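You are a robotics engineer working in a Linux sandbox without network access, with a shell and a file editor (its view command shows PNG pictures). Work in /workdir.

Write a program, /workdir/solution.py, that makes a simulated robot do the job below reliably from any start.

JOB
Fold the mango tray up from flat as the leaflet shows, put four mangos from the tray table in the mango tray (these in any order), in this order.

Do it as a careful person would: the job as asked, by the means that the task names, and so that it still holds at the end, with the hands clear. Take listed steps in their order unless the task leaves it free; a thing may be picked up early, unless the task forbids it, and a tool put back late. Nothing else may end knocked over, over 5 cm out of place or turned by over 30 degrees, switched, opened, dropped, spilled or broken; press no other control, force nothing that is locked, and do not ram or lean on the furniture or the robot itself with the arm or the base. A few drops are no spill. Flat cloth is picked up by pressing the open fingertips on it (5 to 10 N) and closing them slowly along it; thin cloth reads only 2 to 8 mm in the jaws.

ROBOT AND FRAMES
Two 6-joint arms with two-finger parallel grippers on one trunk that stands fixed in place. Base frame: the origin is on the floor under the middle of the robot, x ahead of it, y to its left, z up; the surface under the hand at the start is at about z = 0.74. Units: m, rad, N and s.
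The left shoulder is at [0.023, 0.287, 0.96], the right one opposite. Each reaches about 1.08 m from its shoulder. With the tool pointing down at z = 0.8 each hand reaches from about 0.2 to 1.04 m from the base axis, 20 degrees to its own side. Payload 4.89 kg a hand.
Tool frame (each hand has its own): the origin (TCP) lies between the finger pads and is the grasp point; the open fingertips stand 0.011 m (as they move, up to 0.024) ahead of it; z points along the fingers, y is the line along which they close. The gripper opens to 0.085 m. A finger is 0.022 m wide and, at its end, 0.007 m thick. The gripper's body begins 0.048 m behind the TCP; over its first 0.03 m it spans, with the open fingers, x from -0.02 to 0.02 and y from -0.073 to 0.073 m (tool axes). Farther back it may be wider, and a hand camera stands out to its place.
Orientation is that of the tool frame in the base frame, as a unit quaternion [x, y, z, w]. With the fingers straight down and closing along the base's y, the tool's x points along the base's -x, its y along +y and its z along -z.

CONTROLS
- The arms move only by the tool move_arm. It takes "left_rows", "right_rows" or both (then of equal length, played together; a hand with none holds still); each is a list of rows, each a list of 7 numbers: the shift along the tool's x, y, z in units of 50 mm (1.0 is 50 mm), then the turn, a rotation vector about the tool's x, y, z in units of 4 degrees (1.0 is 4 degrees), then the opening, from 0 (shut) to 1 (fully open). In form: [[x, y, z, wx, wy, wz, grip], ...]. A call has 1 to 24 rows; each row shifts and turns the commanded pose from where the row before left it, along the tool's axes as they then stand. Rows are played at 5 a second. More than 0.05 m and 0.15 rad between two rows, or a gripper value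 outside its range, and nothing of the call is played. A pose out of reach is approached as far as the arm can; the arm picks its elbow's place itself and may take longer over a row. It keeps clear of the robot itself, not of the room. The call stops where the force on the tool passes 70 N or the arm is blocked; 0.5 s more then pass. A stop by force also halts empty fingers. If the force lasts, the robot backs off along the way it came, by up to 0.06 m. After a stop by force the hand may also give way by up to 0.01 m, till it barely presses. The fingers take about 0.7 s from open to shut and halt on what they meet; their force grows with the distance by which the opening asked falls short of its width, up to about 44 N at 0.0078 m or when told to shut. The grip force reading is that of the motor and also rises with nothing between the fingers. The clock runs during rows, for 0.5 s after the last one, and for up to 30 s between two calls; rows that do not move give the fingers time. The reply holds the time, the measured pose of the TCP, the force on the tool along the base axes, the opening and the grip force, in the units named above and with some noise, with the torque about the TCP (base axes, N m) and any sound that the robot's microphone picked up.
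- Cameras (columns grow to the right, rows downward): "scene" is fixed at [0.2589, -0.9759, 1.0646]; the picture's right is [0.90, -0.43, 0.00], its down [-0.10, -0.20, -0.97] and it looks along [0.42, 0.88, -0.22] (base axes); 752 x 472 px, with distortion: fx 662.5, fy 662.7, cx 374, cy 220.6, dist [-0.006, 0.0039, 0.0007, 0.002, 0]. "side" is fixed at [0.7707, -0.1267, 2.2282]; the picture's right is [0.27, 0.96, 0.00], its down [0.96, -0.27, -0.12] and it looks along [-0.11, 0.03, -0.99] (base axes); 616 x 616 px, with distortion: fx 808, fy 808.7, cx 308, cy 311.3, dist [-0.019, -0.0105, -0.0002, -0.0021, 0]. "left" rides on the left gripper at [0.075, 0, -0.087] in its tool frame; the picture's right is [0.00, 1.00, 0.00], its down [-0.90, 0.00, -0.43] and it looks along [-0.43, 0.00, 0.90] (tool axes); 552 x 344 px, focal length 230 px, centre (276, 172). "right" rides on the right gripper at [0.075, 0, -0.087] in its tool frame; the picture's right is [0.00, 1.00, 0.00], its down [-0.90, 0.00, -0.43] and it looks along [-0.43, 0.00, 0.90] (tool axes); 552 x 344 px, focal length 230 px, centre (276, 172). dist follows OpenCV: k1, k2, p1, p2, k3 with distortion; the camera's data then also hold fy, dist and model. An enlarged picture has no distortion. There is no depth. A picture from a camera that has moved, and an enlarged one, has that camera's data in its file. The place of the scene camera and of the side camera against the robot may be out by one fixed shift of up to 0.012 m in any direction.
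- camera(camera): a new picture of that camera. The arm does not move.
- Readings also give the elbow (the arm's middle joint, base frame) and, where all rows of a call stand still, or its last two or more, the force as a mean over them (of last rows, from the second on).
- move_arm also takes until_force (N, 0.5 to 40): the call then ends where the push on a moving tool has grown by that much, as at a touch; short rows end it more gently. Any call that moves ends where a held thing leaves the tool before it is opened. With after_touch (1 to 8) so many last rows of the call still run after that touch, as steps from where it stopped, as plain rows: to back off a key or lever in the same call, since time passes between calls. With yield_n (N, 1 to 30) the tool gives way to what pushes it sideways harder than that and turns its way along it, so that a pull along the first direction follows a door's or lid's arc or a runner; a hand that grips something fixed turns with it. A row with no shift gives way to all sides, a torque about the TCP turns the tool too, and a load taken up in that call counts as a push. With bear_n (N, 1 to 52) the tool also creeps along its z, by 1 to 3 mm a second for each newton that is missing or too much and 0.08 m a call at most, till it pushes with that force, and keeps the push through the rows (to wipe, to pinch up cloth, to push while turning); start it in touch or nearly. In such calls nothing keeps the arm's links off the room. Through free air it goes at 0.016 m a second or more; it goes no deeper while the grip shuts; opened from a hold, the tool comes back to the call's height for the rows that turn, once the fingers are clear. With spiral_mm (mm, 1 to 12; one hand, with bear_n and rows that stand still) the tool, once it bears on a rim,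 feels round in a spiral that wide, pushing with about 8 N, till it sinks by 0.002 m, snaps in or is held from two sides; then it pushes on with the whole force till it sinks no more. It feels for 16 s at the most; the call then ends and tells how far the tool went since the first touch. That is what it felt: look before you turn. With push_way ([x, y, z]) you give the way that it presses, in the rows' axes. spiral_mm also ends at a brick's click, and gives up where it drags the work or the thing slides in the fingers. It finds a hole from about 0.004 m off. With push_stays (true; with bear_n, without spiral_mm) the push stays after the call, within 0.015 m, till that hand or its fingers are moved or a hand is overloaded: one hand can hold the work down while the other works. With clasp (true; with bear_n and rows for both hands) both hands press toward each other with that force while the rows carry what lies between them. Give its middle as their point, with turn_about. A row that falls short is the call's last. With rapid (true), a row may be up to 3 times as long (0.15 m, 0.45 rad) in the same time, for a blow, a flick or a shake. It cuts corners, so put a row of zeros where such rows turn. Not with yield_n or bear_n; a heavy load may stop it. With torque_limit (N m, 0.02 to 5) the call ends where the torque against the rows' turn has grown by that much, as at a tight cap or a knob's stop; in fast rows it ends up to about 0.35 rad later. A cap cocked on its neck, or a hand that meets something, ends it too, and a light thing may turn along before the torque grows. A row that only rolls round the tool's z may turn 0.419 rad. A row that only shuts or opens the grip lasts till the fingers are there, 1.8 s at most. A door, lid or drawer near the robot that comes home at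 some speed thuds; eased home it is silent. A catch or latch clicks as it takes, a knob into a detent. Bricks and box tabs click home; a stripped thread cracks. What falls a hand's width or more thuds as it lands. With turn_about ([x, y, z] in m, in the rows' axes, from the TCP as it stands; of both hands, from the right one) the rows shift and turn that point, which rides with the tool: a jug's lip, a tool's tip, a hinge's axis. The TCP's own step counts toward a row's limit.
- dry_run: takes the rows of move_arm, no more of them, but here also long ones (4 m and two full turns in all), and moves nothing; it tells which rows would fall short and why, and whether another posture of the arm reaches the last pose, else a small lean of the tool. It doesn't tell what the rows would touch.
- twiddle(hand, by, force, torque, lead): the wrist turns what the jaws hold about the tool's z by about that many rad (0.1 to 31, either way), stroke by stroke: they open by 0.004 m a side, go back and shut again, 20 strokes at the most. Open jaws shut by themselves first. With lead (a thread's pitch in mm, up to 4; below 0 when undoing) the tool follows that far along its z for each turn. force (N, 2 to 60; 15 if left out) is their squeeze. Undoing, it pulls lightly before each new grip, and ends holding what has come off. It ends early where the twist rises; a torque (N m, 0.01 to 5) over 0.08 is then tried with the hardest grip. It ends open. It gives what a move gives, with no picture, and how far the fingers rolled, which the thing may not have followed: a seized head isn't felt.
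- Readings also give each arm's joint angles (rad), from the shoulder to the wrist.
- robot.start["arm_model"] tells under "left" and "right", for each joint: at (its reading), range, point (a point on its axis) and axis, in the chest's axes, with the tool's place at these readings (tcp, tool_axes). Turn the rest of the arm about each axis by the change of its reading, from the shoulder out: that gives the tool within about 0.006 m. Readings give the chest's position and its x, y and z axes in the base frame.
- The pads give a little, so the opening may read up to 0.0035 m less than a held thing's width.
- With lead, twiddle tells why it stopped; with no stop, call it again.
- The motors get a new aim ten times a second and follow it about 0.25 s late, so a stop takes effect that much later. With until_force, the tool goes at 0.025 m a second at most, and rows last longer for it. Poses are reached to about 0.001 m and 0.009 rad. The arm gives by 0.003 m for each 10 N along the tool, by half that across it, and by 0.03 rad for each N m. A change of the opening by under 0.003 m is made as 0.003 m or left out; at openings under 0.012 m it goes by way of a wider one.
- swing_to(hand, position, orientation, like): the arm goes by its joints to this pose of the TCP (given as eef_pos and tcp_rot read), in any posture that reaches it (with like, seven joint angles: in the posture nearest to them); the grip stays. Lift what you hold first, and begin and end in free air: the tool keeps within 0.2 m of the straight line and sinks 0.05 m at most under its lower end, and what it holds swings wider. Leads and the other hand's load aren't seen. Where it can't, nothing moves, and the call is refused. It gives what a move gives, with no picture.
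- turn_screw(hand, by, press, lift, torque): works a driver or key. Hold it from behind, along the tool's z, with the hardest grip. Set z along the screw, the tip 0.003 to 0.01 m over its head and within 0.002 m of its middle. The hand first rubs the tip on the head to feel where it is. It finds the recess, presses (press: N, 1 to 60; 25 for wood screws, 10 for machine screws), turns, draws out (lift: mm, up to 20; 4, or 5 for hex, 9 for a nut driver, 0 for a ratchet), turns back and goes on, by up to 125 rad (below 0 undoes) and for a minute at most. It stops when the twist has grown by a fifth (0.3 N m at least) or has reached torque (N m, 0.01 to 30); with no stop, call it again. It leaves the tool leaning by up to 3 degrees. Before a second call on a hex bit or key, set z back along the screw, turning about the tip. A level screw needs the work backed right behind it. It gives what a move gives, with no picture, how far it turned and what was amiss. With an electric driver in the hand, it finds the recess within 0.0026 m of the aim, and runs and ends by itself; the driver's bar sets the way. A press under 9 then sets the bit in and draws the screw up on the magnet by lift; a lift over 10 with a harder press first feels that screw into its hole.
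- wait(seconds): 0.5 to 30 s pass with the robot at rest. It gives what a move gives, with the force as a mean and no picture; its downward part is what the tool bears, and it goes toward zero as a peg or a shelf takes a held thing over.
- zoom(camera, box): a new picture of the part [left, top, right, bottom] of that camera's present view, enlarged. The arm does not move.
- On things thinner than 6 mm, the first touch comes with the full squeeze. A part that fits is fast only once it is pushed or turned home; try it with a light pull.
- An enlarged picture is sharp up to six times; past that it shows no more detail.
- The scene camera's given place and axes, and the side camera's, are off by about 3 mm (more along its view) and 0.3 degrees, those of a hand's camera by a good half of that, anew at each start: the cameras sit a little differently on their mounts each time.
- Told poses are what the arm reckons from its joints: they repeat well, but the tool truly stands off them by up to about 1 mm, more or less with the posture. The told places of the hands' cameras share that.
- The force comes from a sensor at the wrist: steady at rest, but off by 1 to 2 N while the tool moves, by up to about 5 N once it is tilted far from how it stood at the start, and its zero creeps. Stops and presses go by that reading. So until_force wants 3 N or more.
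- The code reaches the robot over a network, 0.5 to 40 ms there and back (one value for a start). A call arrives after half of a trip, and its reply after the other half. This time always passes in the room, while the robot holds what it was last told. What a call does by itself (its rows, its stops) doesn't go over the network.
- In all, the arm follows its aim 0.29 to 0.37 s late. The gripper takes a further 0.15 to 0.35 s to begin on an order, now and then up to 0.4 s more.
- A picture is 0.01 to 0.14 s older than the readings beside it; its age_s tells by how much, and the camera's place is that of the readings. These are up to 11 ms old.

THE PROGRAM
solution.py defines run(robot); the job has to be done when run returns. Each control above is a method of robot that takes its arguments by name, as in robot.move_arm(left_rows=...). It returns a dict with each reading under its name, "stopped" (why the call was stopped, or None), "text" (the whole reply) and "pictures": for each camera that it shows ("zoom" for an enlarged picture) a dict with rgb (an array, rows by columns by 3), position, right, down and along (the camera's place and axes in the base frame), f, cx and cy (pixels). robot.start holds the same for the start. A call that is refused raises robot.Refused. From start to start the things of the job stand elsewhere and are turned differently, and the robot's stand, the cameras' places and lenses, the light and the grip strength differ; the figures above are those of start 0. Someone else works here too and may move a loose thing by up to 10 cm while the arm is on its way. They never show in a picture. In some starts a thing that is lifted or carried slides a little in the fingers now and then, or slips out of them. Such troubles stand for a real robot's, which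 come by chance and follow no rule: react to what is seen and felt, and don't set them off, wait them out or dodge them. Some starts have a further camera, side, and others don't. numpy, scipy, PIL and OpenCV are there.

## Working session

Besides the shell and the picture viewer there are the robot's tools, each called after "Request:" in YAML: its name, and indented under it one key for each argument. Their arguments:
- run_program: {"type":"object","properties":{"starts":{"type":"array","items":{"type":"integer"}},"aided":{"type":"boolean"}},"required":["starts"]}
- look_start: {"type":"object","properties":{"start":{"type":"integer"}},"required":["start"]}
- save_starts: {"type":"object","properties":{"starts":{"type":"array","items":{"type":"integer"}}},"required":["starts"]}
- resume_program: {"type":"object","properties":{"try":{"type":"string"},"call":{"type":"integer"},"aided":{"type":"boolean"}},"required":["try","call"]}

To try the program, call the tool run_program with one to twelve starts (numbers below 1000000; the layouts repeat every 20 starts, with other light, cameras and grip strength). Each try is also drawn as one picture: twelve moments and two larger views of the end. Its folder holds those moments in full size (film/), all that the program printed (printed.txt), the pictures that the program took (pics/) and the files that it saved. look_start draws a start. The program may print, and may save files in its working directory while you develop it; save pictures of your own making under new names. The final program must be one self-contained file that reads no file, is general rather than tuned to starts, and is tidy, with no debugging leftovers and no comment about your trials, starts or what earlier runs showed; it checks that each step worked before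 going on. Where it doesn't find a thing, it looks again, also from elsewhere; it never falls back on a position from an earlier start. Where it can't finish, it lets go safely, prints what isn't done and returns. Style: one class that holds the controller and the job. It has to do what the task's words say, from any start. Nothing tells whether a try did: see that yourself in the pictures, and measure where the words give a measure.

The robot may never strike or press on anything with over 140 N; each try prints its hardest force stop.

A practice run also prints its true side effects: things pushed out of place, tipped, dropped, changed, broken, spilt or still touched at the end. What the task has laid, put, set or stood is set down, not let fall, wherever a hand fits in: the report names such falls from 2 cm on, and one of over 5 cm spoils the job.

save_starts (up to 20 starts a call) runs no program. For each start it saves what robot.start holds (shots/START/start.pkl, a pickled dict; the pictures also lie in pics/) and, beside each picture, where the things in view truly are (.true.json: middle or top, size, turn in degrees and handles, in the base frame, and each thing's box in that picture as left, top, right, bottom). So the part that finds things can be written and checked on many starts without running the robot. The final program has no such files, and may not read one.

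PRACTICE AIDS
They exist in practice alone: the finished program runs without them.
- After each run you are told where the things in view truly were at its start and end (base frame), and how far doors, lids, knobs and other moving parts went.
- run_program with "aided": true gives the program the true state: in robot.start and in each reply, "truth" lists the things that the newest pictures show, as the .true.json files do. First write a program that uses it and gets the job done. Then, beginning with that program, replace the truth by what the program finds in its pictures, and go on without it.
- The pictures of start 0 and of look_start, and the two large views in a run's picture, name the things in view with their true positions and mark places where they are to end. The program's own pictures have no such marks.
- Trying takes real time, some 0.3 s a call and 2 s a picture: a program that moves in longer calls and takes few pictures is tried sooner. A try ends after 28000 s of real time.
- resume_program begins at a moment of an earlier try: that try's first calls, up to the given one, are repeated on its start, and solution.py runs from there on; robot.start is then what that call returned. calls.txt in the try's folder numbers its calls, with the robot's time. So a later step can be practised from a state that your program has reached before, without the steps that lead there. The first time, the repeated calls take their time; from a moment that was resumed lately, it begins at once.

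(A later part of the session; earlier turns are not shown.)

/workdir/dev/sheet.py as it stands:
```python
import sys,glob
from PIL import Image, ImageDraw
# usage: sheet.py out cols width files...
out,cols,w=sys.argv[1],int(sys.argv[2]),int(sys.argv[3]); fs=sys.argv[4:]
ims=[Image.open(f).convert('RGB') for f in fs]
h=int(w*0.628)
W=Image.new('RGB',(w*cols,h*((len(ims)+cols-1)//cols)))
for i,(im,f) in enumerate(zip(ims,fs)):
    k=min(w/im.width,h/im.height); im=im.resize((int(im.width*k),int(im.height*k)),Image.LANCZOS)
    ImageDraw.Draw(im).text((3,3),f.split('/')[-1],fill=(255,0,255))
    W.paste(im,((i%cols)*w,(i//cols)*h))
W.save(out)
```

View /workdir/pics/s.png

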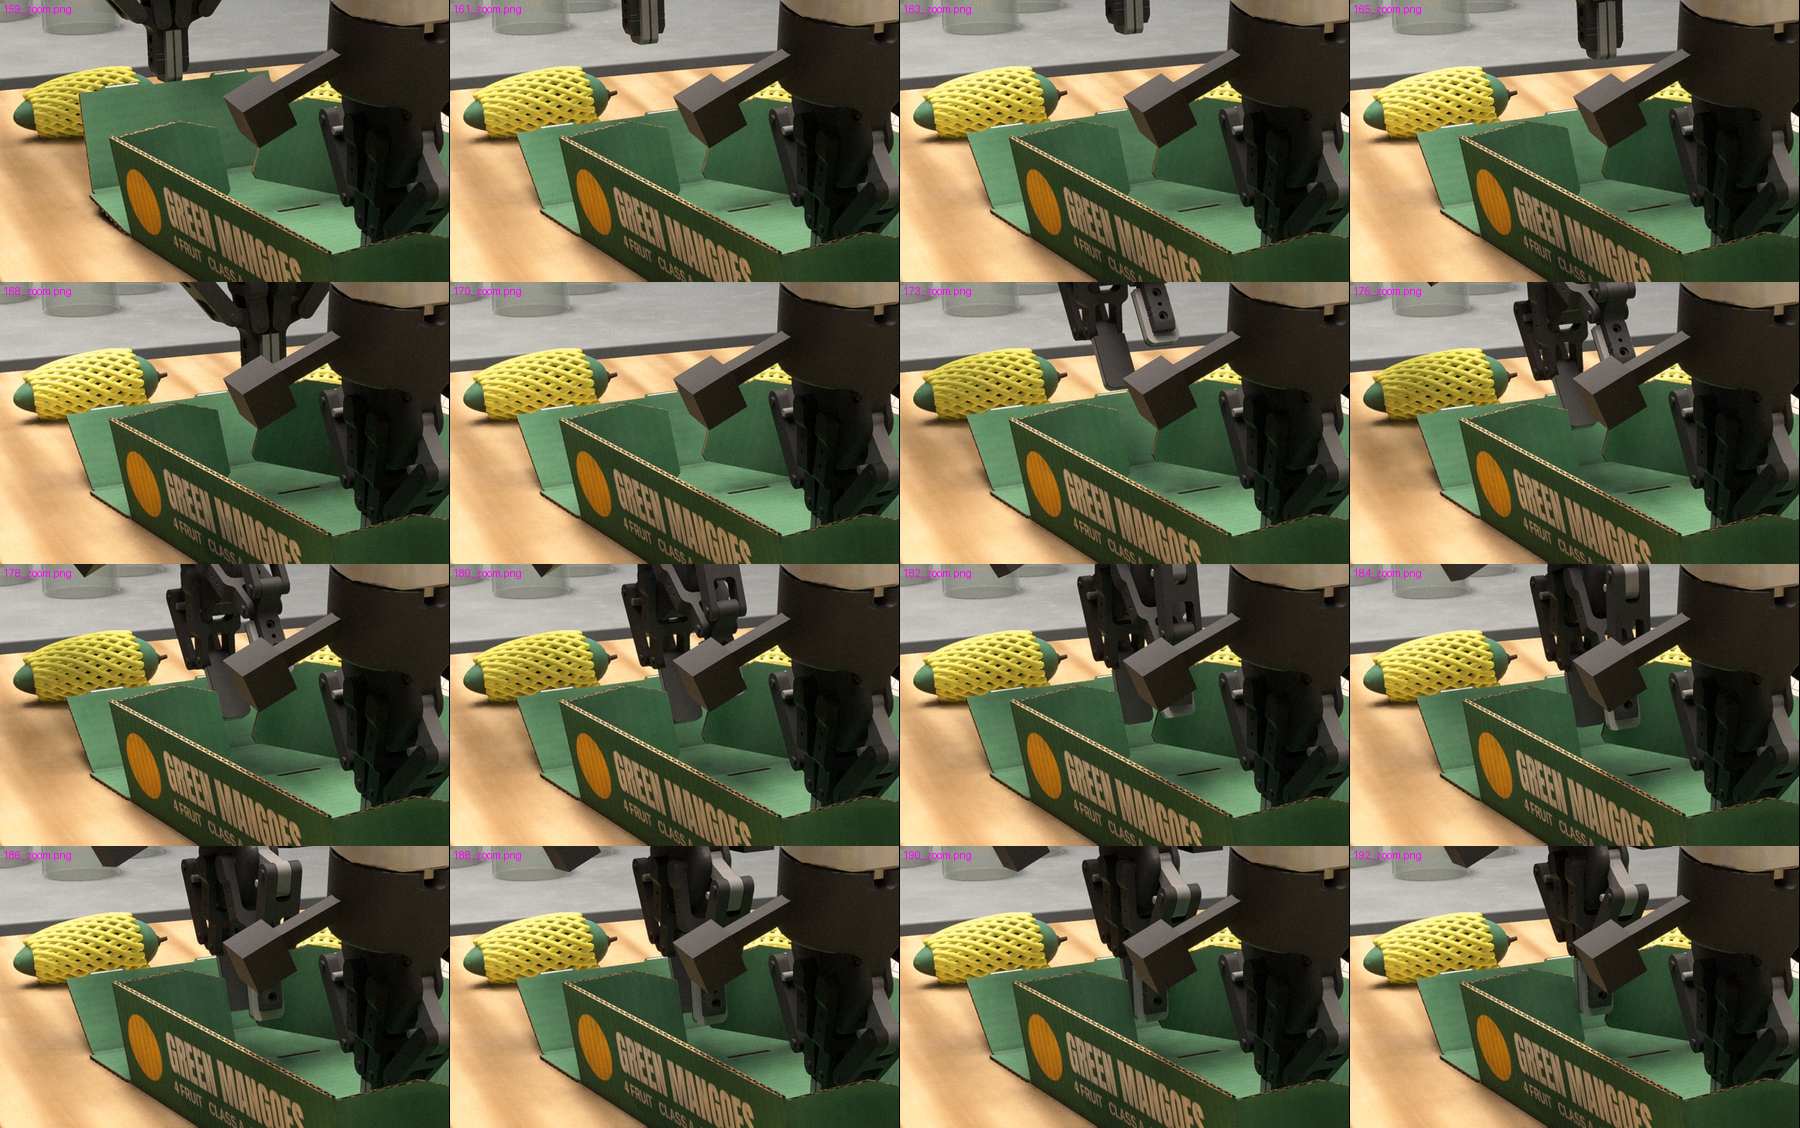

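```bash
cd /workdir && cat dev/lib.py && cat dev/walls.py && cat dev/mk.sh dev/last.sh && tail -60 solution.py
```

```text
import numpy as np, time, os, pickle
from scipy.spatial.transform import Rotation as Rot
np.set_printoptions(precision=4, suppress=True, linewidth=200)
Z=np.array([0,0,1.0])
def unit(v):
    v=np.asarray(v,float); return v/np.linalg.norm(v)
def frame(z,x):
    z=unit(z); x=np.asarray(x,float); x=unit(x-z*(x@z)); return np.column_stack([x,np.cross(z,x),z])
def rot(axis,deg): return Rot.from_rotvec(unit(axis)*np.radians(deg)).as_matrix()
class B:
    def __init__(s,robot):
        s.r=robot; s.last=robot.start; s.truth=robot.start.get('truth')
        if 'scene' not in robot.start['pictures'] or 'left_eef_pos' not in robot.start:
            CAMS['scene']=s.cam('scene')['pictures']['scene']; s.take(robot.wait(seconds=0.5)); s.cam('side')
        s.cmd={h:(s.pos(h),s.R(h)) for h in('left','right')}
        s.grip={h:min(1,s.last[h+'_finger_gap']/0.085) for h in('left','right')}
    def pos(s,h): return np.array(s.last[h+'_eef_pos'])
    def R(s,h): return Rot.from_quat(s.last[h+'_tcp_rot']).as_matrix()
    def F(s,h): return np.array(s.last[h+'_contact_force'])
    def take(s,r):
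        if 'left_eef_pos' in r: s.last=r
        if r.get('truth') and r.get('pictures'): s.truth=r['truth']
        return r
    def rows(s,h,wps,step=0.045,turn=0.14,start=None):
        p,R=start or s.cmd[h]; g=s.grip[h]; out=[]
        for w in wps:
            p1=p if w[0] is None else np.asarray(w[0],float); R1=R if len(w)<2 or w[1] is None else w[1]
            g1=g if len(w)<3 or w[2] is None else w[2]
            rv=Rot.from_matrix(R.T@R1).as_rotvec()
            n=max(1,int(np.ceil(np.linalg.norm(p1-p)/step)),int(np.ceil(np.linalg.norm(rv)/turn)))
            d=(p1-p)/n
            for i in range(n):
                out.append([*(R.T@d/0.05),*(np.degrees(rv/n)/4),g+(g1-g)*(i+1)/n if len(w)>3 else g1])
                R=R@Rot.from_rotvec(rv/n).as_matrix()
            p,R,g=p1,R1,g1
        if not start: s.grip[h]=g; s.cmd[h]=(p,R)
        return [[float(x) for x in r] for r in out]
    def go(s,left=None,right=None,step=0.045,turn=0.14,v=False,**kw):
        rr={h:s.rows(h,w,step,turn) for h,w in(('left',left),('right',right)) if w}
        n=max(len(x) for x in rr.values())
        for h in rr: rr[h]+=[[0]*6+[rr[h][-1][6]]]*(n-len(rr[h]))
        for i in range(0,n,24):
            r=s.take(s.r.move_arm(**{h+'_rows':rr[h][i:i+24] for h in rr},**kw))
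            if r['stopped']:
                if 'as much as was asked' not in r['stopped']: print('  stopped:',r['stopped'])
                for h in rr: s.sync(h)
                break
        if v: print(r['text'])
        return r
    def sync(s,*hs):
        for h in hs: s.cmd[h]=(s.pos(h),s.R(h))
    def rel(s,h,d,**kw): return s.mv(h,[(s.cmd[h][0]+s.T@np.asarray(d,float),)],**kw)
    def hold(s,h,n=20):
        s.rel(h,[0,0,-0.02],until_force=4)
        r=s.take(s.r.move_arm(**{h+'_rows':[[0]*6+[s.grip[h]]]*6},bear_n=n,push_stays=True,push_way=s.way(h,-Z))); s.sync(h); return r
    def press(s,h,f,f0,K=2800.,mask=(1,1,1),n=5,tol=2.0):
        # drive the force on the tool (tray frame) to f
        for i in range(n):
            e=(np.asarray(f,float)-s.T.T@(s.F(h)-f0))*mask
            if np.linalg.norm(e)<tol: break
            s.rel(h,-e/K*0.85,step=0.004)
    def way(s,h,d): return [float(x) for x in s.cmd[h][1].T@unit(d)]
    def ang(s,*names):
        return ' '.join(f"{k}={x['now']}" for x in s.truth if 'now' in x for k in [''.join(w[0] for w in x['name'][11:].split())] if k in names)
    def mv(s,h,wps,**kw): return s.go(**{h:wps},**kw)
    def st(s,tag='',hs=('left','right')):
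        if isinstance(hs,str): hs=(hs,)
        print(f"{tag}",*[f"{h[0]}: {np.round(s.loc(s.pos(h))*1000,1)} F {np.round(s.T.T@s.F(h),1)} g {s.last[h+'_finger_gap']*1000:.0f}" for h in hs])
    def cam(s,c): return s.take(s.r.camera(camera=c))
    def zoom(s,c,box): return s.take(s.r.zoom(camera=c,box=[int(b) for b in box]))
    def settray(s):
        t={x['name']:x for x in s.truth}
        c=np.array(t['mango tray']['centre']); yaw=np.radians(t['mango tray']['yaw'])
        u=np.array([np.cos(yaw),np.sin(yaw),0]); u*=np.sign(u[1])
        # tray frame: x away from robot, y to left, z up, origin on the table
        s.T=np.column_stack([np.cross(u,Z),u,Z]); s.O=np.array([c[0],c[1],0.74])
    def W(s,x,y,z): return s.O+s.T@np.array([x,y,z])
    def loc(s,p): return s.T.T@(np.asarray(p)-s.O)
    def angles(s,tag=''):
        out=[]
        for x in s.truth:
            n=x['name']
            if n=='mango tray': out.append(f"tray {np.round(s.loc(x['centre'])*1000)} yaw {x['yaw']} tilt {x['tilt']}")
            if 'now' in x:
                e=''
                if 'ear' in n:
                    p=s.loc(x['pivot']); e=f"(w{np.degrees(np.arctan2(p[2]-0.0015,abs(p[0])-0.0765)):.0f})"
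                out.append(f"{''.join(w[0] for w in n[11:].split())} {x['now']:.0f}{e}")
        print(tag,'; '.join(sorted(out)))
    def proj(s,pic,p):
        d=np.asarray(p)-pic['position']; z=d@pic['along']
        return np.array([pic['cx']+pic['f']*(d@pic['right'])/z,pic['cy']+pic['f']*(d@pic['down'])/z])
    def see(s,p,r=0.2,c='scene'):
        pic=CAMS.get(c) or s.r.start['pictures'][c]
        q=s.proj(pic,p); h,w=pic['rgb'].shape[:2]
        k=r*pic['f']/np.linalg.norm(np.asarray(p)-pic['position'])
        return s.zoom(c,[max(0,q[0]-k),max(0,q[1]-k*h/w),min(w,q[0]+k),min(h,q[1]+k*h/w)])
CAMS={}
def holdat(b,h,x,y,R,f):
    b.mv(h,[(b.W(x,y,0.11),R,0.0),(b.W(x,y,0.035),)]); f0=b.F(h)
    b.rel(h,[0,0,-0.02],until_force=4); b.rel(h,[-0.002,0,-0.012],step=0.004); b.press(h,f,f0)
def unhold(b,h):
    p=b.loc(b.pos(h)); b.mv(h,[(b.W(p[0],p[1],p[2]+0.004),),(b.W(p[0],p[1],0.12),)],step=0.02); b.sync(h)
def liftwall(b,s,nm):
    X,Y=b.T[:,0],b.T[:,1]
    Rd=frame(-Z,-X)
    Rh=frame(-Z*np.cos(0.6)+Y*np.sin(0.6),-Y)
    b.go(left=[(b.W(s*0.165,0.0,0.13),Rd,0.0)],right=[(b.W(-s*0.03,-0.06,0.11),Rh,0.0)])
    b.mv('left',[(b.W(s*0.165,0.0,0.035),Rd,0.0)]); fl=b.F('left')
    b.rel('left',[0,0,-0.02],until_force=3)
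    z0=b.loc(b.pos('left'))[2]-0.0003
    holdat(b,'right',-s*0.03,-0.015,Rh,[-s*10,0,40])
    b.mv('left',[(b.W(s*0.158,0.0,z0),),(b.W(s*0.153,0.0,z0),)],step=0.003)
    b.press('left',[s*22,0,3],fl,mask=(1,0,1))
    c=b.loc(b.cmd['left'][0]); p=b.loc(b.pos('left'))
    L=0.07-abs(c[0]-p[0]); x0=abs(p[0])-0.07
    arc=lambda a,L:(b.W(s*(x0+L*np.cos(np.radians(a))),0.0,z0+L*np.sin(np.radians(a))),)
    b.mv('left',[arc(a,L) for a in range(4,90,4)]+[arc(88,0.075),arc(88,0.1)])
    unhold(b,'right'); b.mv('left',[(b.W(s*0.1,0.08,0.13),)]); b.sync('left'); b.cam('side'); print(nm,b.ang(nm))
def flatwall(b,s,nm,angs):
    b.settray(); X,Y=b.T[:,0],b.T[:,1]
    Rd=frame(-Z,-X); z0=0.0236; x0=0.0875; y=0.05
    Rh=rot(X,20)@Rd
    b.mv('left',[(b.W(s*0.155,y,0.13),Rd)])
    holdat(b,'right',-s*0.035,-0.06,Rh,[-s*3,0,40]); b.st('hold')
    b.mv('left',[(b.W(s*0.155,y,z0+0.028),),(b.W(s*0.135,y,z0+0.03),),(b.W(s*0.11,y,z0+0.05),)],step=0.01)
    edge=lambda a,r=0.057:(b.W(s*(x0+r*np.cos(np.radians(a))),y,z0+0.0015+r*np.sin(np.radians(a))),)
    for a in angs:
        b.mv('left',[edge(k) for k in list(range(80,a,8))+[a]],step=0.01); b.see(b.W(0,0,0.05),0.2); b.st(f'{a} '+b.ang(nm),'left')
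        b.mv('left',[edge(k) for k in range(a,79,-8)]+[(b.W(s*0.135,y,z0+0.045),)],step=0.01); b.cam('side'); print('  ->',b.ang(nm))
    b.mv('left',[(b.W(s*0.135,y,0.13),)]); unhold(b,'right')
def ear(b,h,s,e,angs,a0,z=0.03,r=0.05):
    X,Y=b.T[:,0],b.T[:,1]; nm=('l' if e>0 else 'r')+('b' if s>0 else 'f')+'e'; w='bw' if s>0 else 'fw'
    def at(a,off=0,z=z):
        t=np.radians(a); d=np.cos(t)*e*Y-np.sin(t)*s*X; n=np.sin(t)*e*Y+np.cos(t)*s*X
        return (b.W(s*0.0765,e*0.1448,z+0.0236)+r*d+(0.0125+off)*n, frame(-Z,n if s<0 else -n),0.0)
    b.mv(h,[at(a0,0,0.1),at(a0)])
    a1=a0
    for a in angs:
        b.mv(h,[at(k) for k in list(range(a1,a,7))+[a]]); b.cam(h); b.st(f'{a} '+b.ang(nm,w),h)
        a1=int(0.57*a-25)
        b.mv(h,[at(k) for k in list(range(a,a1,-7))+[a1]]); b.cam(h); print('  ->',b.ang(nm,w))
    b.mv(h,[at(a1,0,0.1)])
def ear2(b,h,s,e,a0,a=175,z=0.033,r=0.05):
    X,Y=b.T[:,0],b.T[:,1]; nm=('l' if e>0 else 'r')+('b' if s>0 else 'f')+'e'; w='bw' if s>0 else 'fw'
    def at(a,z=z):
        t=np.radians(a); d=np.cos(t)*e*Y-np.sin(t)*s*X; n=np.sin(t)*e*Y+np.cos(t)*s*X
        return (b.W(s*0.0765,e*0.1448,z+0.0236)+r*d+0.0125*n, frame(-Z,-X),0.0)
    b.mv(h,[at(a0,0.1),at(a0)]+[at(k) for k in list(range(a0,a,12))+[a,a]]+[at(k) for k in range(a,65,-12)]+[at(65),at(65,0.1)])
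    b.cam('side'); print(b.ang(nm,w))
ENDS={1:('low','lwt','liw','lfe','lbe','fw','bw'),-1:('row','rwt','riw','rfe','rbe','fw','bw')}
def liftflap(b,h,o,e):
    b.settray(); X,Y=b.T[:,0],b.T[:,1]; Rd=frame(-Z,-X); R=frame(-Z,e*Y)
    b.go(**{h:[(b.W(0,e*0.31,0.13),R,0.0)],o:[(b.W(0,-e*0.04,0.13),rot(X,e*10)@Rd,0.0)]})
    b.mv(h,[(b.W(0,e*0.31,0.035),)]); f0=b.F(h)
    b.rel(h,[0,0,-0.02],until_force=3); z0=b.loc(b.pos(h))[2]-0.0003
    holdat(b,o,0,-e*0.04,rot(X,e*10)@Rd,[0,-e*5,40])
    b.mv(h,[(b.W(0,e*0.299,z0),)],step=0.003); b.st('edge',h)
    b.press(h,[0,e*15,2],f0,mask=(0,1,1),n=6); b.st('preload',h)
    c=b.loc(b.cmd[h][0]); p=b.loc(b.pos(h))
    L=0.069-abs(c[1]-p[1]); y0=abs(p[1])-0.069
    arc=lambda a,L:(b.W(0,e*(y0+L*np.cos(np.radians(a))),z0+L*np.sin(np.radians(a))),)
    for k in range(0,80,16):
        b.mv(h,[arc(a,L) for a in range(k+4,k+17,4)]); b.see(b.W(0,e*0.22,0.04),0.15); b.st(b.ang(*ENDS[e][:3]),h)
    b.mv(h,[arc(80,0.075),arc(80,0.1)]); b.see(b.W(0,e*0.22,0.04),0.15); b.angles()
def tipz(g): return np.interp(g,[0,0.0208,0.0429,0.064,0.075,0.085],[0.0236,0.0239,0.022,0.0179,0.0148,0.0109])
def raiseflap(b,h,e,look=True):
    X,Y=b.T[:,0],b.T[:,1]; R=frame(-Z,e*Y)
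    P=lambda y,z:(b.W(0,e*(y+0.011),z+0.0236),R,0.0)
    tip=lambda a:P(0.1474+0.137*np.cos(np.radians(a+17.4)),0.137*np.sin(np.radians(a+17.4))-0.017)
    top=lambda a:P(0.145+0.05*np.cos(np.radians(a)),0.075+0.05*np.sin(np.radians(a)))
    b.mv(h,[P(0.29,0.1),P(0.29,0.024)])
    for wp in ([tip(a) for a in range(0,26,5)],[tip(a) for a in range(30,51,5)],[P(0.17,0.118),top(90)],[top(a) for a in range(100,131,10)],[top(a) for a in range(140,171,10)]):
        b.mv(h,wp,step=0.012)
        if look: b.see(b.W(0,e*0.15,0.06),0.15); b.st(b.ang(*ENDS[e]),h)
    b.mv(h,[top(a) for a in range(160,89,-10)]+[P(0.2,0.125),P(0.2,0.15)],step=0.012); b.see(b.W(0,e*0.15,0.06),0.15); b.angles()
def jaws(b,e,I,O):
    # inner fingertip edges I and O in (y,z) -> pose with camera toward the robot
    X,Y=b.T[:,0],b.T[:,1]
    pi,po=b.W(0,e*I[0],I[1]),b.W(0,e*O[0],O[1]); g=np.linalg.norm(po-pi); u=(po-pi)/g*e
    z=np.cross(-X,u)
    return ((pi+po)/2-z*tipz(g),frame(z,-X),min(1,g/0.085))
def rollover(b,h,e):
    top=lambda a,r=0.05:(0.141+r*np.cos(np.radians(a)),0.073+r*np.sin(np.radians(a)))
    def lean(I,a,g): return jaws(b,e,I,(I[0]+g*np.cos(np.radians(a)),I[1]-g*np.sin(np.radians(a))))
    b.mv(h,[lean((0.205,0.17),25,0.07),lean((0.205,0.11),25,0.07)])
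    steps=[[lean((0.17,0.115),25,0.07),lean(top(90),28,0.07),lean(top(110),30,0.07),lean(top(130),32,0.07)],[lean(top(145),34,0.07),lean(top(160),34,0.07)],
           [jaws(b,e,top(170),(0.150,0.045))],[jaws(b,e,top(185),(0.149,0.042))],[jaws(b,e,top(200),(0.149,0.04))],[jaws(b,e,top(215,0.048),(0.149,0.036))],
           [jaws(b,e,top(230,0.046),(0.149,0.033))],[jaws(b,e,top(245,0.044),(0.149,0.032))],[jaws(b,e,(0.136,0.032),(0.149,0.032))],[jaws(b,e,(0.1435,0.032),(0.1437,0.032))]]
    for wp in steps:
        r=b.mv(h,wp+[(None,)]*2,step=0.012); b.see(b.W(0,e*0.15,0.06),0.15); b.st(b.ang(*ENDS[e]),h)
        for l in r['text'].split('\n'):
            if 'sound' in l or 'click' in l or 'hear' in l: print(l,[k for k in r if 'sound' in k])
    b.mv(h,[(None,None,0.4)]+[(None,)]*3); b.rel(h,[0,0,0.07]); b.see(b.W(0,e*0.15,0.06),0.15); b.angles()
#!/bin/bash
cat /workdir/dev/lib.py - > /workdir/solution.py
#!/bin/bash
# build a sheet of the last run's pictures
d=$(ls -d /workdir/runs/* | sort | tail -1); echo $d
python3 /workdir/dev/sheet.py /workdir/pics/s.png ${1:-3} ${2:-500} $(ls $d/pics/*.png | grep -v /000_)
        b.mv(h,[at(k) for k in list(range(a1,a,7))+[a]]); b.cam(h); b.st(f'{a} '+b.ang(nm,w),h)
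        a1=int(0.57*a-25)
        b.mv(h,[at(k) for k in list(range(a,a1,-7))+[a1]]); b.cam(h); print('  ->',b.ang(nm,w))
    b.mv(h,[at(a1,0,0.1)])
def ear2(b,h,s,e,a0,a=175,z=0.033,r=0.05):
    X,Y=b.T[:,0],b.T[:,1]; nm=('l' if e>0 else 'r')+('b' if s>0 else 'f')+'e'; w='bw' if s>0 else 'fw'
    def at(a,z=z):
        t=np.radians(a); d=np.cos(t)*e*Y-np.sin(t)*s*X; n=np.sin(t)*e*Y+np.cos(t)*s*X
        return (b.W(s*0.0765,e*0.1448,z+0.0236)+r*d+0.0125*n, frame(-Z,-X),0.0)
    b.mv(h,[at(a0,0.1),at(a0)]+[at(k) for k in list(range(a0,a,12))+[a,a]]+[at(k) for k in range(a,65,-12)]+[at(65),at(65,0.1)])
    b.cam('side'); print(b.ang(nm,w))
ENDS={1:('low','lwt','liw','lfe','lbe','fw','bw'),-1:('row','rwt','riw','rfe','rbe','fw','bw')}
def liftflap(b,h,o,e):
    b.settray(); X,Y=b.T[:,0],b.T[:,1]; Rd=frame(-Z,-X); R=frame(-Z,e*Y)
    b.go(**{h:[(b.W(0,e*0.31,0.13),R,0.0)],o:[(b.W(0,-e*0.04,0.13),rot(X,e*10)@Rd,0.0)]})
    b.mv(h,[(b.W(0,e*0.31,0.035),)]); f0=b.F(h)
    b.rel(h,[0,0,-0.02],until_force=3); z0=b.loc(b.pos(h))[2]-0.0003
    holdat(b,o,0,-e*0.04,rot(X,e*10)@Rd,[0,-e*5,40])
    b.mv(h,[(b.W(0,e*0.299,z0),)],step=0.003); b.st('edge',h)
    b.press(h,[0,e*15,2],f0,mask=(0,1,1),n=6); b.st('preload',h)
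    c=b.loc(b.cmd[h][0]); p=b.loc(b.pos(h))
    L=0.069-abs(c[1]-p[1]); y0=abs(p[1])-0.069
    arc=lambda a,L:(b.W(0,e*(y0+L*np.cos(np.radians(a))),z0+L*np.sin(np.radians(a))),)
    for k in range(0,80,16):
        b.mv(h,[arc(a,L) for a in range(k+4,k+17,4)]); b.see(b.W(0,e*0.22,0.04),0.15); b.st(b.ang(*ENDS[e][:3]),h)
    b.mv(h,[arc(80,0.075),arc(80,0.1)]); b.see(b.W(0,e*0.22,0.04),0.15); b.angles()
def tipz(g): return np.interp(g,[0,0.0208,0.0429,0.064,0.075,0.085],[0.0236,0.0239,0.022,0.0179,0.0148,0.0109])
def raiseflap(b,h,e,look=True):
    X,Y=b.T[:,0],b.T[:,1]; R=frame(-Z,e*Y)
    P=lambda y,z:(b.W(0,e*(y+0.011),z+0.0236),R,0.0)
    tip=lambda a:P(0.1474+0.137*np.cos(np.radians(a+17.4)),0.137*np.sin(np.radians(a+17.4))-0.017)
    top=lambda a:P(0.145+0.05*np.cos(np.radians(a)),0.075+0.05*np.sin(np.radians(a)))
    b.mv(h,[P(0.29,0.1),P(0.29,0.024)])
    for wp in ([tip(a) for a in range(0,26,5)],[tip(a) for a in range(30,51,5)],[P(0.17,0.118),top(90)],[top(a) for a in range(100,131,10)],[top(a) for a in range(140,171,10)]):
        b.mv(h,wp,step=0.012)
        if look: b.see(b.W(0,e*0.15,0.06),0.15); b.st(b.ang(*ENDS[e]),h)
    b.mv(h,[top(a) for a in range(160,89,-10)]+[P(0.2,0.125),P(0.2,0.15)],step=0.012); b.see(b.W(0,e*0.15,0.06),0.15); b.angles()
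def jaws(b,e,I,O):
    # inner fingertip edges I and O in (y,z) -> pose with camera toward the robot
    X,Y=b.T[:,0],b.T[:,1]
    pi,po=b.W(0,e*I[0],I[1]),b.W(0,e*O[0],O[1]); g=np.linalg.norm(po-pi); u=(po-pi)/g*e
    z=np.cross(-X,u)
    return ((pi+po)/2-z*tipz(g),frame(z,-X),min(1,g/0.085))
def rollover(b,h,e):
    top=lambda a,r=0.05:(0.141+r*np.cos(np.radians(a)),0.073+r*np.sin(np.radians(a)))
    def lean(I,a,g): return jaws(b,e,I,(I[0]+g*np.cos(np.radians(a)),I[1]-g*np.sin(np.radians(a))))
    b.mv(h,[lean((0.205,0.17),25,0.07),lean((0.205,0.11),25,0.07)])
    steps=[[lean((0.17,0.115),25,0.07),lean(top(90),28,0.07),lean(top(110),30,0.07),lean(top(130),32,0.07)],[lean(top(145),34,0.07),lean(top(160),34,0.07)],
           [jaws(b,e,top(170),(0.150,0.045))],[jaws(b,e,top(185),(0.149,0.042))],[jaws(b,e,top(200),(0.149,0.04))],[jaws(b,e,top(215,0.048),(0.149,0.036))],
           [jaws(b,e,top(230,0.046),(0.149,0.033))],[jaws(b,e,top(245,0.044),(0.149,0.032))],[jaws(b,e,(0.136,0.032),(0.149,0.032))],[jaws(b,e,(0.1435,0.032),(0.1437,0.032))]]
    for wp in steps:
        r=b.mv(h,wp+[(None,)]*2,step=0.012); b.see(b.W(0,e*0.15,0.06),0.15); b.st(b.ang(*ENDS[e]),h)
        for l in r['text'].split('\n'):
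            if 'sound' in l or 'click' in l or 'hear' in l: print(l,[k for k in r if 'sound' in k])
    b.mv(h,[(None,None,0.4)]+[(None,)]*3); b.rel(h,[0,0,0.07]); b.see(b.W(0,e*0.15,0.06),0.15); b.angles()
def run(robot):
    b=B(robot); b.settray(); X,Y=b.T[:,0],b.T[:,1]
    b.cmd['right']=(b.pos('right')-0.014*Z,b.R('right'))
    raiseflap(b,'left',1)
    rollover(b,'left',1)
```

View /workdir/start0/pics/000_scene.png

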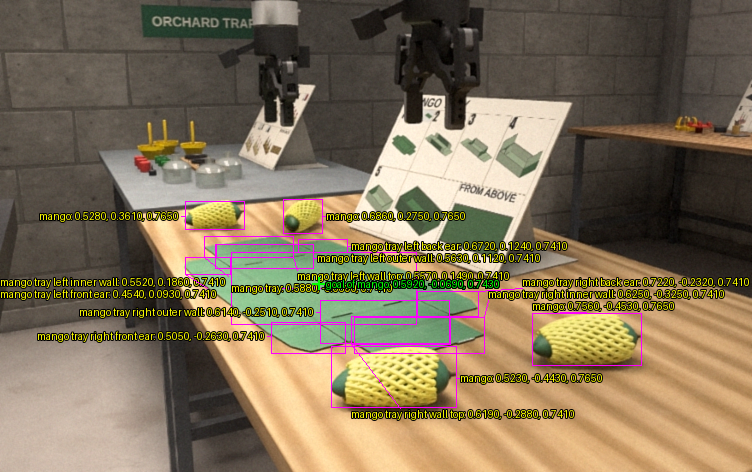

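```bash
cd /workdir && ls runs | tail -5 && cat runs/016_start0/printed.txt && dev/last.sh 5 380 && cat shots/0/pics/000_side.true.json | head -c 5000
```

```text
012_start0
013_start0
014_start0
015_start0
016_start0
liw=55.4 fw=80.2 lwt=5.6 bw=71.9 low=8.8 lfe=86.3 lbe=86.7 l: [  0.1 258.8  99.1] F [-0.8  0.7 -0.4] g 0
fw=80.2 bw=71.9 liw=36.6 lfe=86.3 lbe=86.7 lwt=0.2 low=0.0 l: [ -0.2 211.  133.3] F [-0.8 -0.8  0. ] g 0
fw=80.2 bw=71.9 lbe=86.7 lfe=86.3 low=0.0 liw=36.6 lwt=0.2 l: [ -0.1 155.9 148.6] F [ 0.1 -0.   0.9] g 0
fw=80.2 bw=71.9 lbe=86.7 lfe=86.3 low=0.0 lwt=0.2 liw=36.6 l: [  0.3 123.5 137.1] F [-0.6 -0.3  0.6] g 0
fw=80.2 lfe=86.3 lbe=86.7 bw=71.9 low=0.0 lwt=0.2 liw=36.6 l: [  0.2 106.4 107.5] F [-0.4 -0.2  0.6] g 0
 bw 72; fw 80; lbe 87(w71); lfe 86(w82); liw 37; low 0; lwt 0; rbe 84(w71); rfe 86(w81); row 0; tray [0. 0. 1.] yaw -82.0 tilt 0
lfe=86.3 lbe=86.7 fw=80.2 bw=71.9 low=0.0 lwt=0.2 liw=36.6 l: [ -0.1 146.6 106.9] F [-0.8 -1.   3.8] g 70
lfe=86.3 lbe=86.7 fw=80.2 bw=71.9 low=0.0 lwt=0.2 liw=36.6 l: [ -0.  131.9  84.4] F [-0.8 -1.9  4.1] g 70
lfe=86.4 lbe=86.7 fw=80.3 low=0.0 bw=71.9 lwt=0.2 liw=36.6 l: [  0.  128.8  77.7] F [-1.9 -1.4  3.8] g 70
lfe=85.9 lbe=86.7 low=0.0 fw=80.3 bw=71.9 lwt=0.2 liw=36.6 l: [  0.6 127.4  72.3] F [ 0.3 -0.9  3.8] g 64
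lfe=86.0 lbe=86.7 low=0.0 fw=80.8 bw=71.9 lwt=0.2 liw=36.6 l: [  0.7 126.2  67.7] F [ 2.9 -1.1  3.5] g 58
lfe=87.0 lbe=86.4 low=0.0 fw=82.2 bw=71.9 lwt=0.2 liw=36.6 l: [  1.4 129.5  63.6] F [ 5.6 -0.4  5.6] g 49
lfe=91.9 lbe=91.3 low=0.0 fw=82.0 bw=71.8 lwt=0.2 liw=36.6 l: [  1.4 132.5  60.5] F [ 5.8 -0.9  5.9] g 39
lfe=94.8 lbe=94.1 low=0.0 fw=82.2 bw=72.0 lwt=0.2 liw=36.6 l: [  1.6 135.8  58.4] F [ 4.7 -0.4  5.2] g 28
lfe=96.2 lbe=95.4 low=0.0 fw=82.2 bw=71.9 lwt=0.2 liw=36.6 l: [  1.4 140.9  58.5] F [ 3.9 -1.2  3.9] g 14
lfe=92.0 lbe=91.5 low=0.0 fw=80.8 bw=72.3 lwt=0.2 liw=36.6 l: [  1.2 142.   60.7] F [ 2.7 -1.1 10.5] g 0
 bw 72; fw 80; lbe 85(w71); lfe 85(w80); liw 37; low 0; lwt 0; rbe 84(w71); rfe 86(w81); row 0; tray [0. 1. 1.] yaw -82.0 tilt 0
/workdir/runs/016_start0
{"time_s": 0.0, "things": [{"name": "mango tray", "centre": [0.588, -0.069, 0.741], "size": [0.296, 0.153, 0.003], "yaw": -82.0, "tilt": 0, "foot_top_z": [0.74, 0.743], "box": [220, 232, 401, 373]}, {"name": "mango", "centre": [0.523, -0.443, 0.765], "size": [0.114, 0.059, 0.054], "yaw": -27.0, "tilt": 7, "foot_top_z": [0.732, 0.798], "box": [81, 312, 93, 355]}, {"name": "mango tray inside", "top": [0.592, -0.069, 0.743], "size": [0.252, 0.126], "yaw": -82.0}, {"name": "mango", "centre": [0.756, -0.453, 0.765], "size": [0.114, 0.059, 0.054], "yaw": -27.0, "tilt": 7, "foot_top_z": [0.732, 0.798], "box": [107, 415, 147, 483]}, {"name": "mango", "centre": [0.686, 0.275, 0.765], "size": [0.114, 0.059, 0.054], "yaw": 43.0, "tilt": 7, "foot_top_z": [0.732, 0.798], "box": [476, 280, 538, 325]}, {"name": "mango", "centre": [0.528, 0.361, 0.765], "size": [0.114, 0.059, 0.054], "yaw": -14.0, "tilt": 7, "foot_top_z": [0.732, 0.798], "box": [510, 176, 544, 239]}, {"name": "mango tray left outer wall", "centre":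 [0.563, 0.112, 0.741], "moves": "turns", "axis": [0.99, 0.14, 0.0], "pivot": [0.568, 0.077, 0.741], "now": 0.0, "shut_open": [90.0, 0.0], "box": [367, 217, 436, 307]}, {"name": "mango tray left wall top", "centre": [0.557, 0.149, 0.741], "moves": "turns", "axis": [0.99, 0.14, 0.0], "pivot": [0.558, 0.146, 0.741], "now": 0.0, "shut_open": [90.0, 0.0], "box": [401, 218, 437, 290]}, {"name": "mango tray left back ear", "centre": [0.672, 0.124, 0.741], "handles": [[0.664, 0.153, 0.741]], "moves": "turns", "axis": [0.99, 0.14, 0.0], "pivot": [0.679, 0.09, 0.741], "now": 0.0, "shut_open": [90.0, 0.0], "box": [401, 294, 446, 341]}, {"name": "mango tray left inner wall", "centre": [0.552, 0.186, 0.741], "handles": [[0.548, 0.212, 0.742]], "moves": "turns", "axis": [0.99, 0.14, 0.0], "pivot": [0.557, 0.152, 0.741], "now": 0.0, "shut_open": [90.0, 0.0], "box": [405, 206, 455, 289]}, {"name": "mango tray right inner wall", "centre": [0.625, -0.325, 0.741], "handles": [[0.628, -0.351, 0.742]], "moves": "turns", "axis": [-0.99, -0.14, 0.0], "pivot": [0.62, -0.291, 0.741], "now": 0.0, "shut_open": [90.0, 0.0], "box": [159, 315, 215, 402]}, {"name": "mango tray right wall top", "centre": [0.619, -0.288, 0.741], "moves": "turns", "axis": [-0.99, -0.14, 0.0], "pivot": [0.619, -0.285, 0.741], "now": 0.0, "shut_open": [90.0, 0.0], "box": [183, 313, 218, 388]}, {"name": "mango tray right outer wall", "centre": [0.614, -0.251, 0.741], "moves": "turns", "axis": [-0.99, -0.14, 0.0], "pivot": [0.609, -0.216, 0.741], "now": 0.0, "shut_open": [90.0, 0.0], "box": [185, 297, 253, 389]}, {"name": "mango tray left front ear", "centre": [0.454, 0.093, 0.741], "handles": [[0.454, 0.123, 0.741]], "moves": "turns", "axis": [0.99, 0.14, 0.0], "pivot": [0.457, 0.058, 0.741], "now": 0.0, "shut_open": [90.0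, 0.0], "box": [351, 192, 399, 232]}, {"name": "mango tray right back ear", "centre": [0.722, -0.232, 0.741], "handles": [[0.722, -0.262, 0.741]], "moves": "turns", "axis": [-0.99, -0.14, 0.0], "pivot": [0.719, -0.197, 0.741], "now": 0.0, "shut_open": [90.0, 0.0], "box": [220, 374, 269, 415]}, {"name": "mango tray right front ear", "centre": [0.505, -0.263, 0.741], "handles": [[0.513, -0.292, 0.741]], "moves": "turns", "axis": [-0.99, -0.14, 0.0], "pivot": [0.498, -0.229, 0.741], "now": 0.0, "shut_open": [90.0, 0.0], "box": [175, 263, 221, 310]}]}
```

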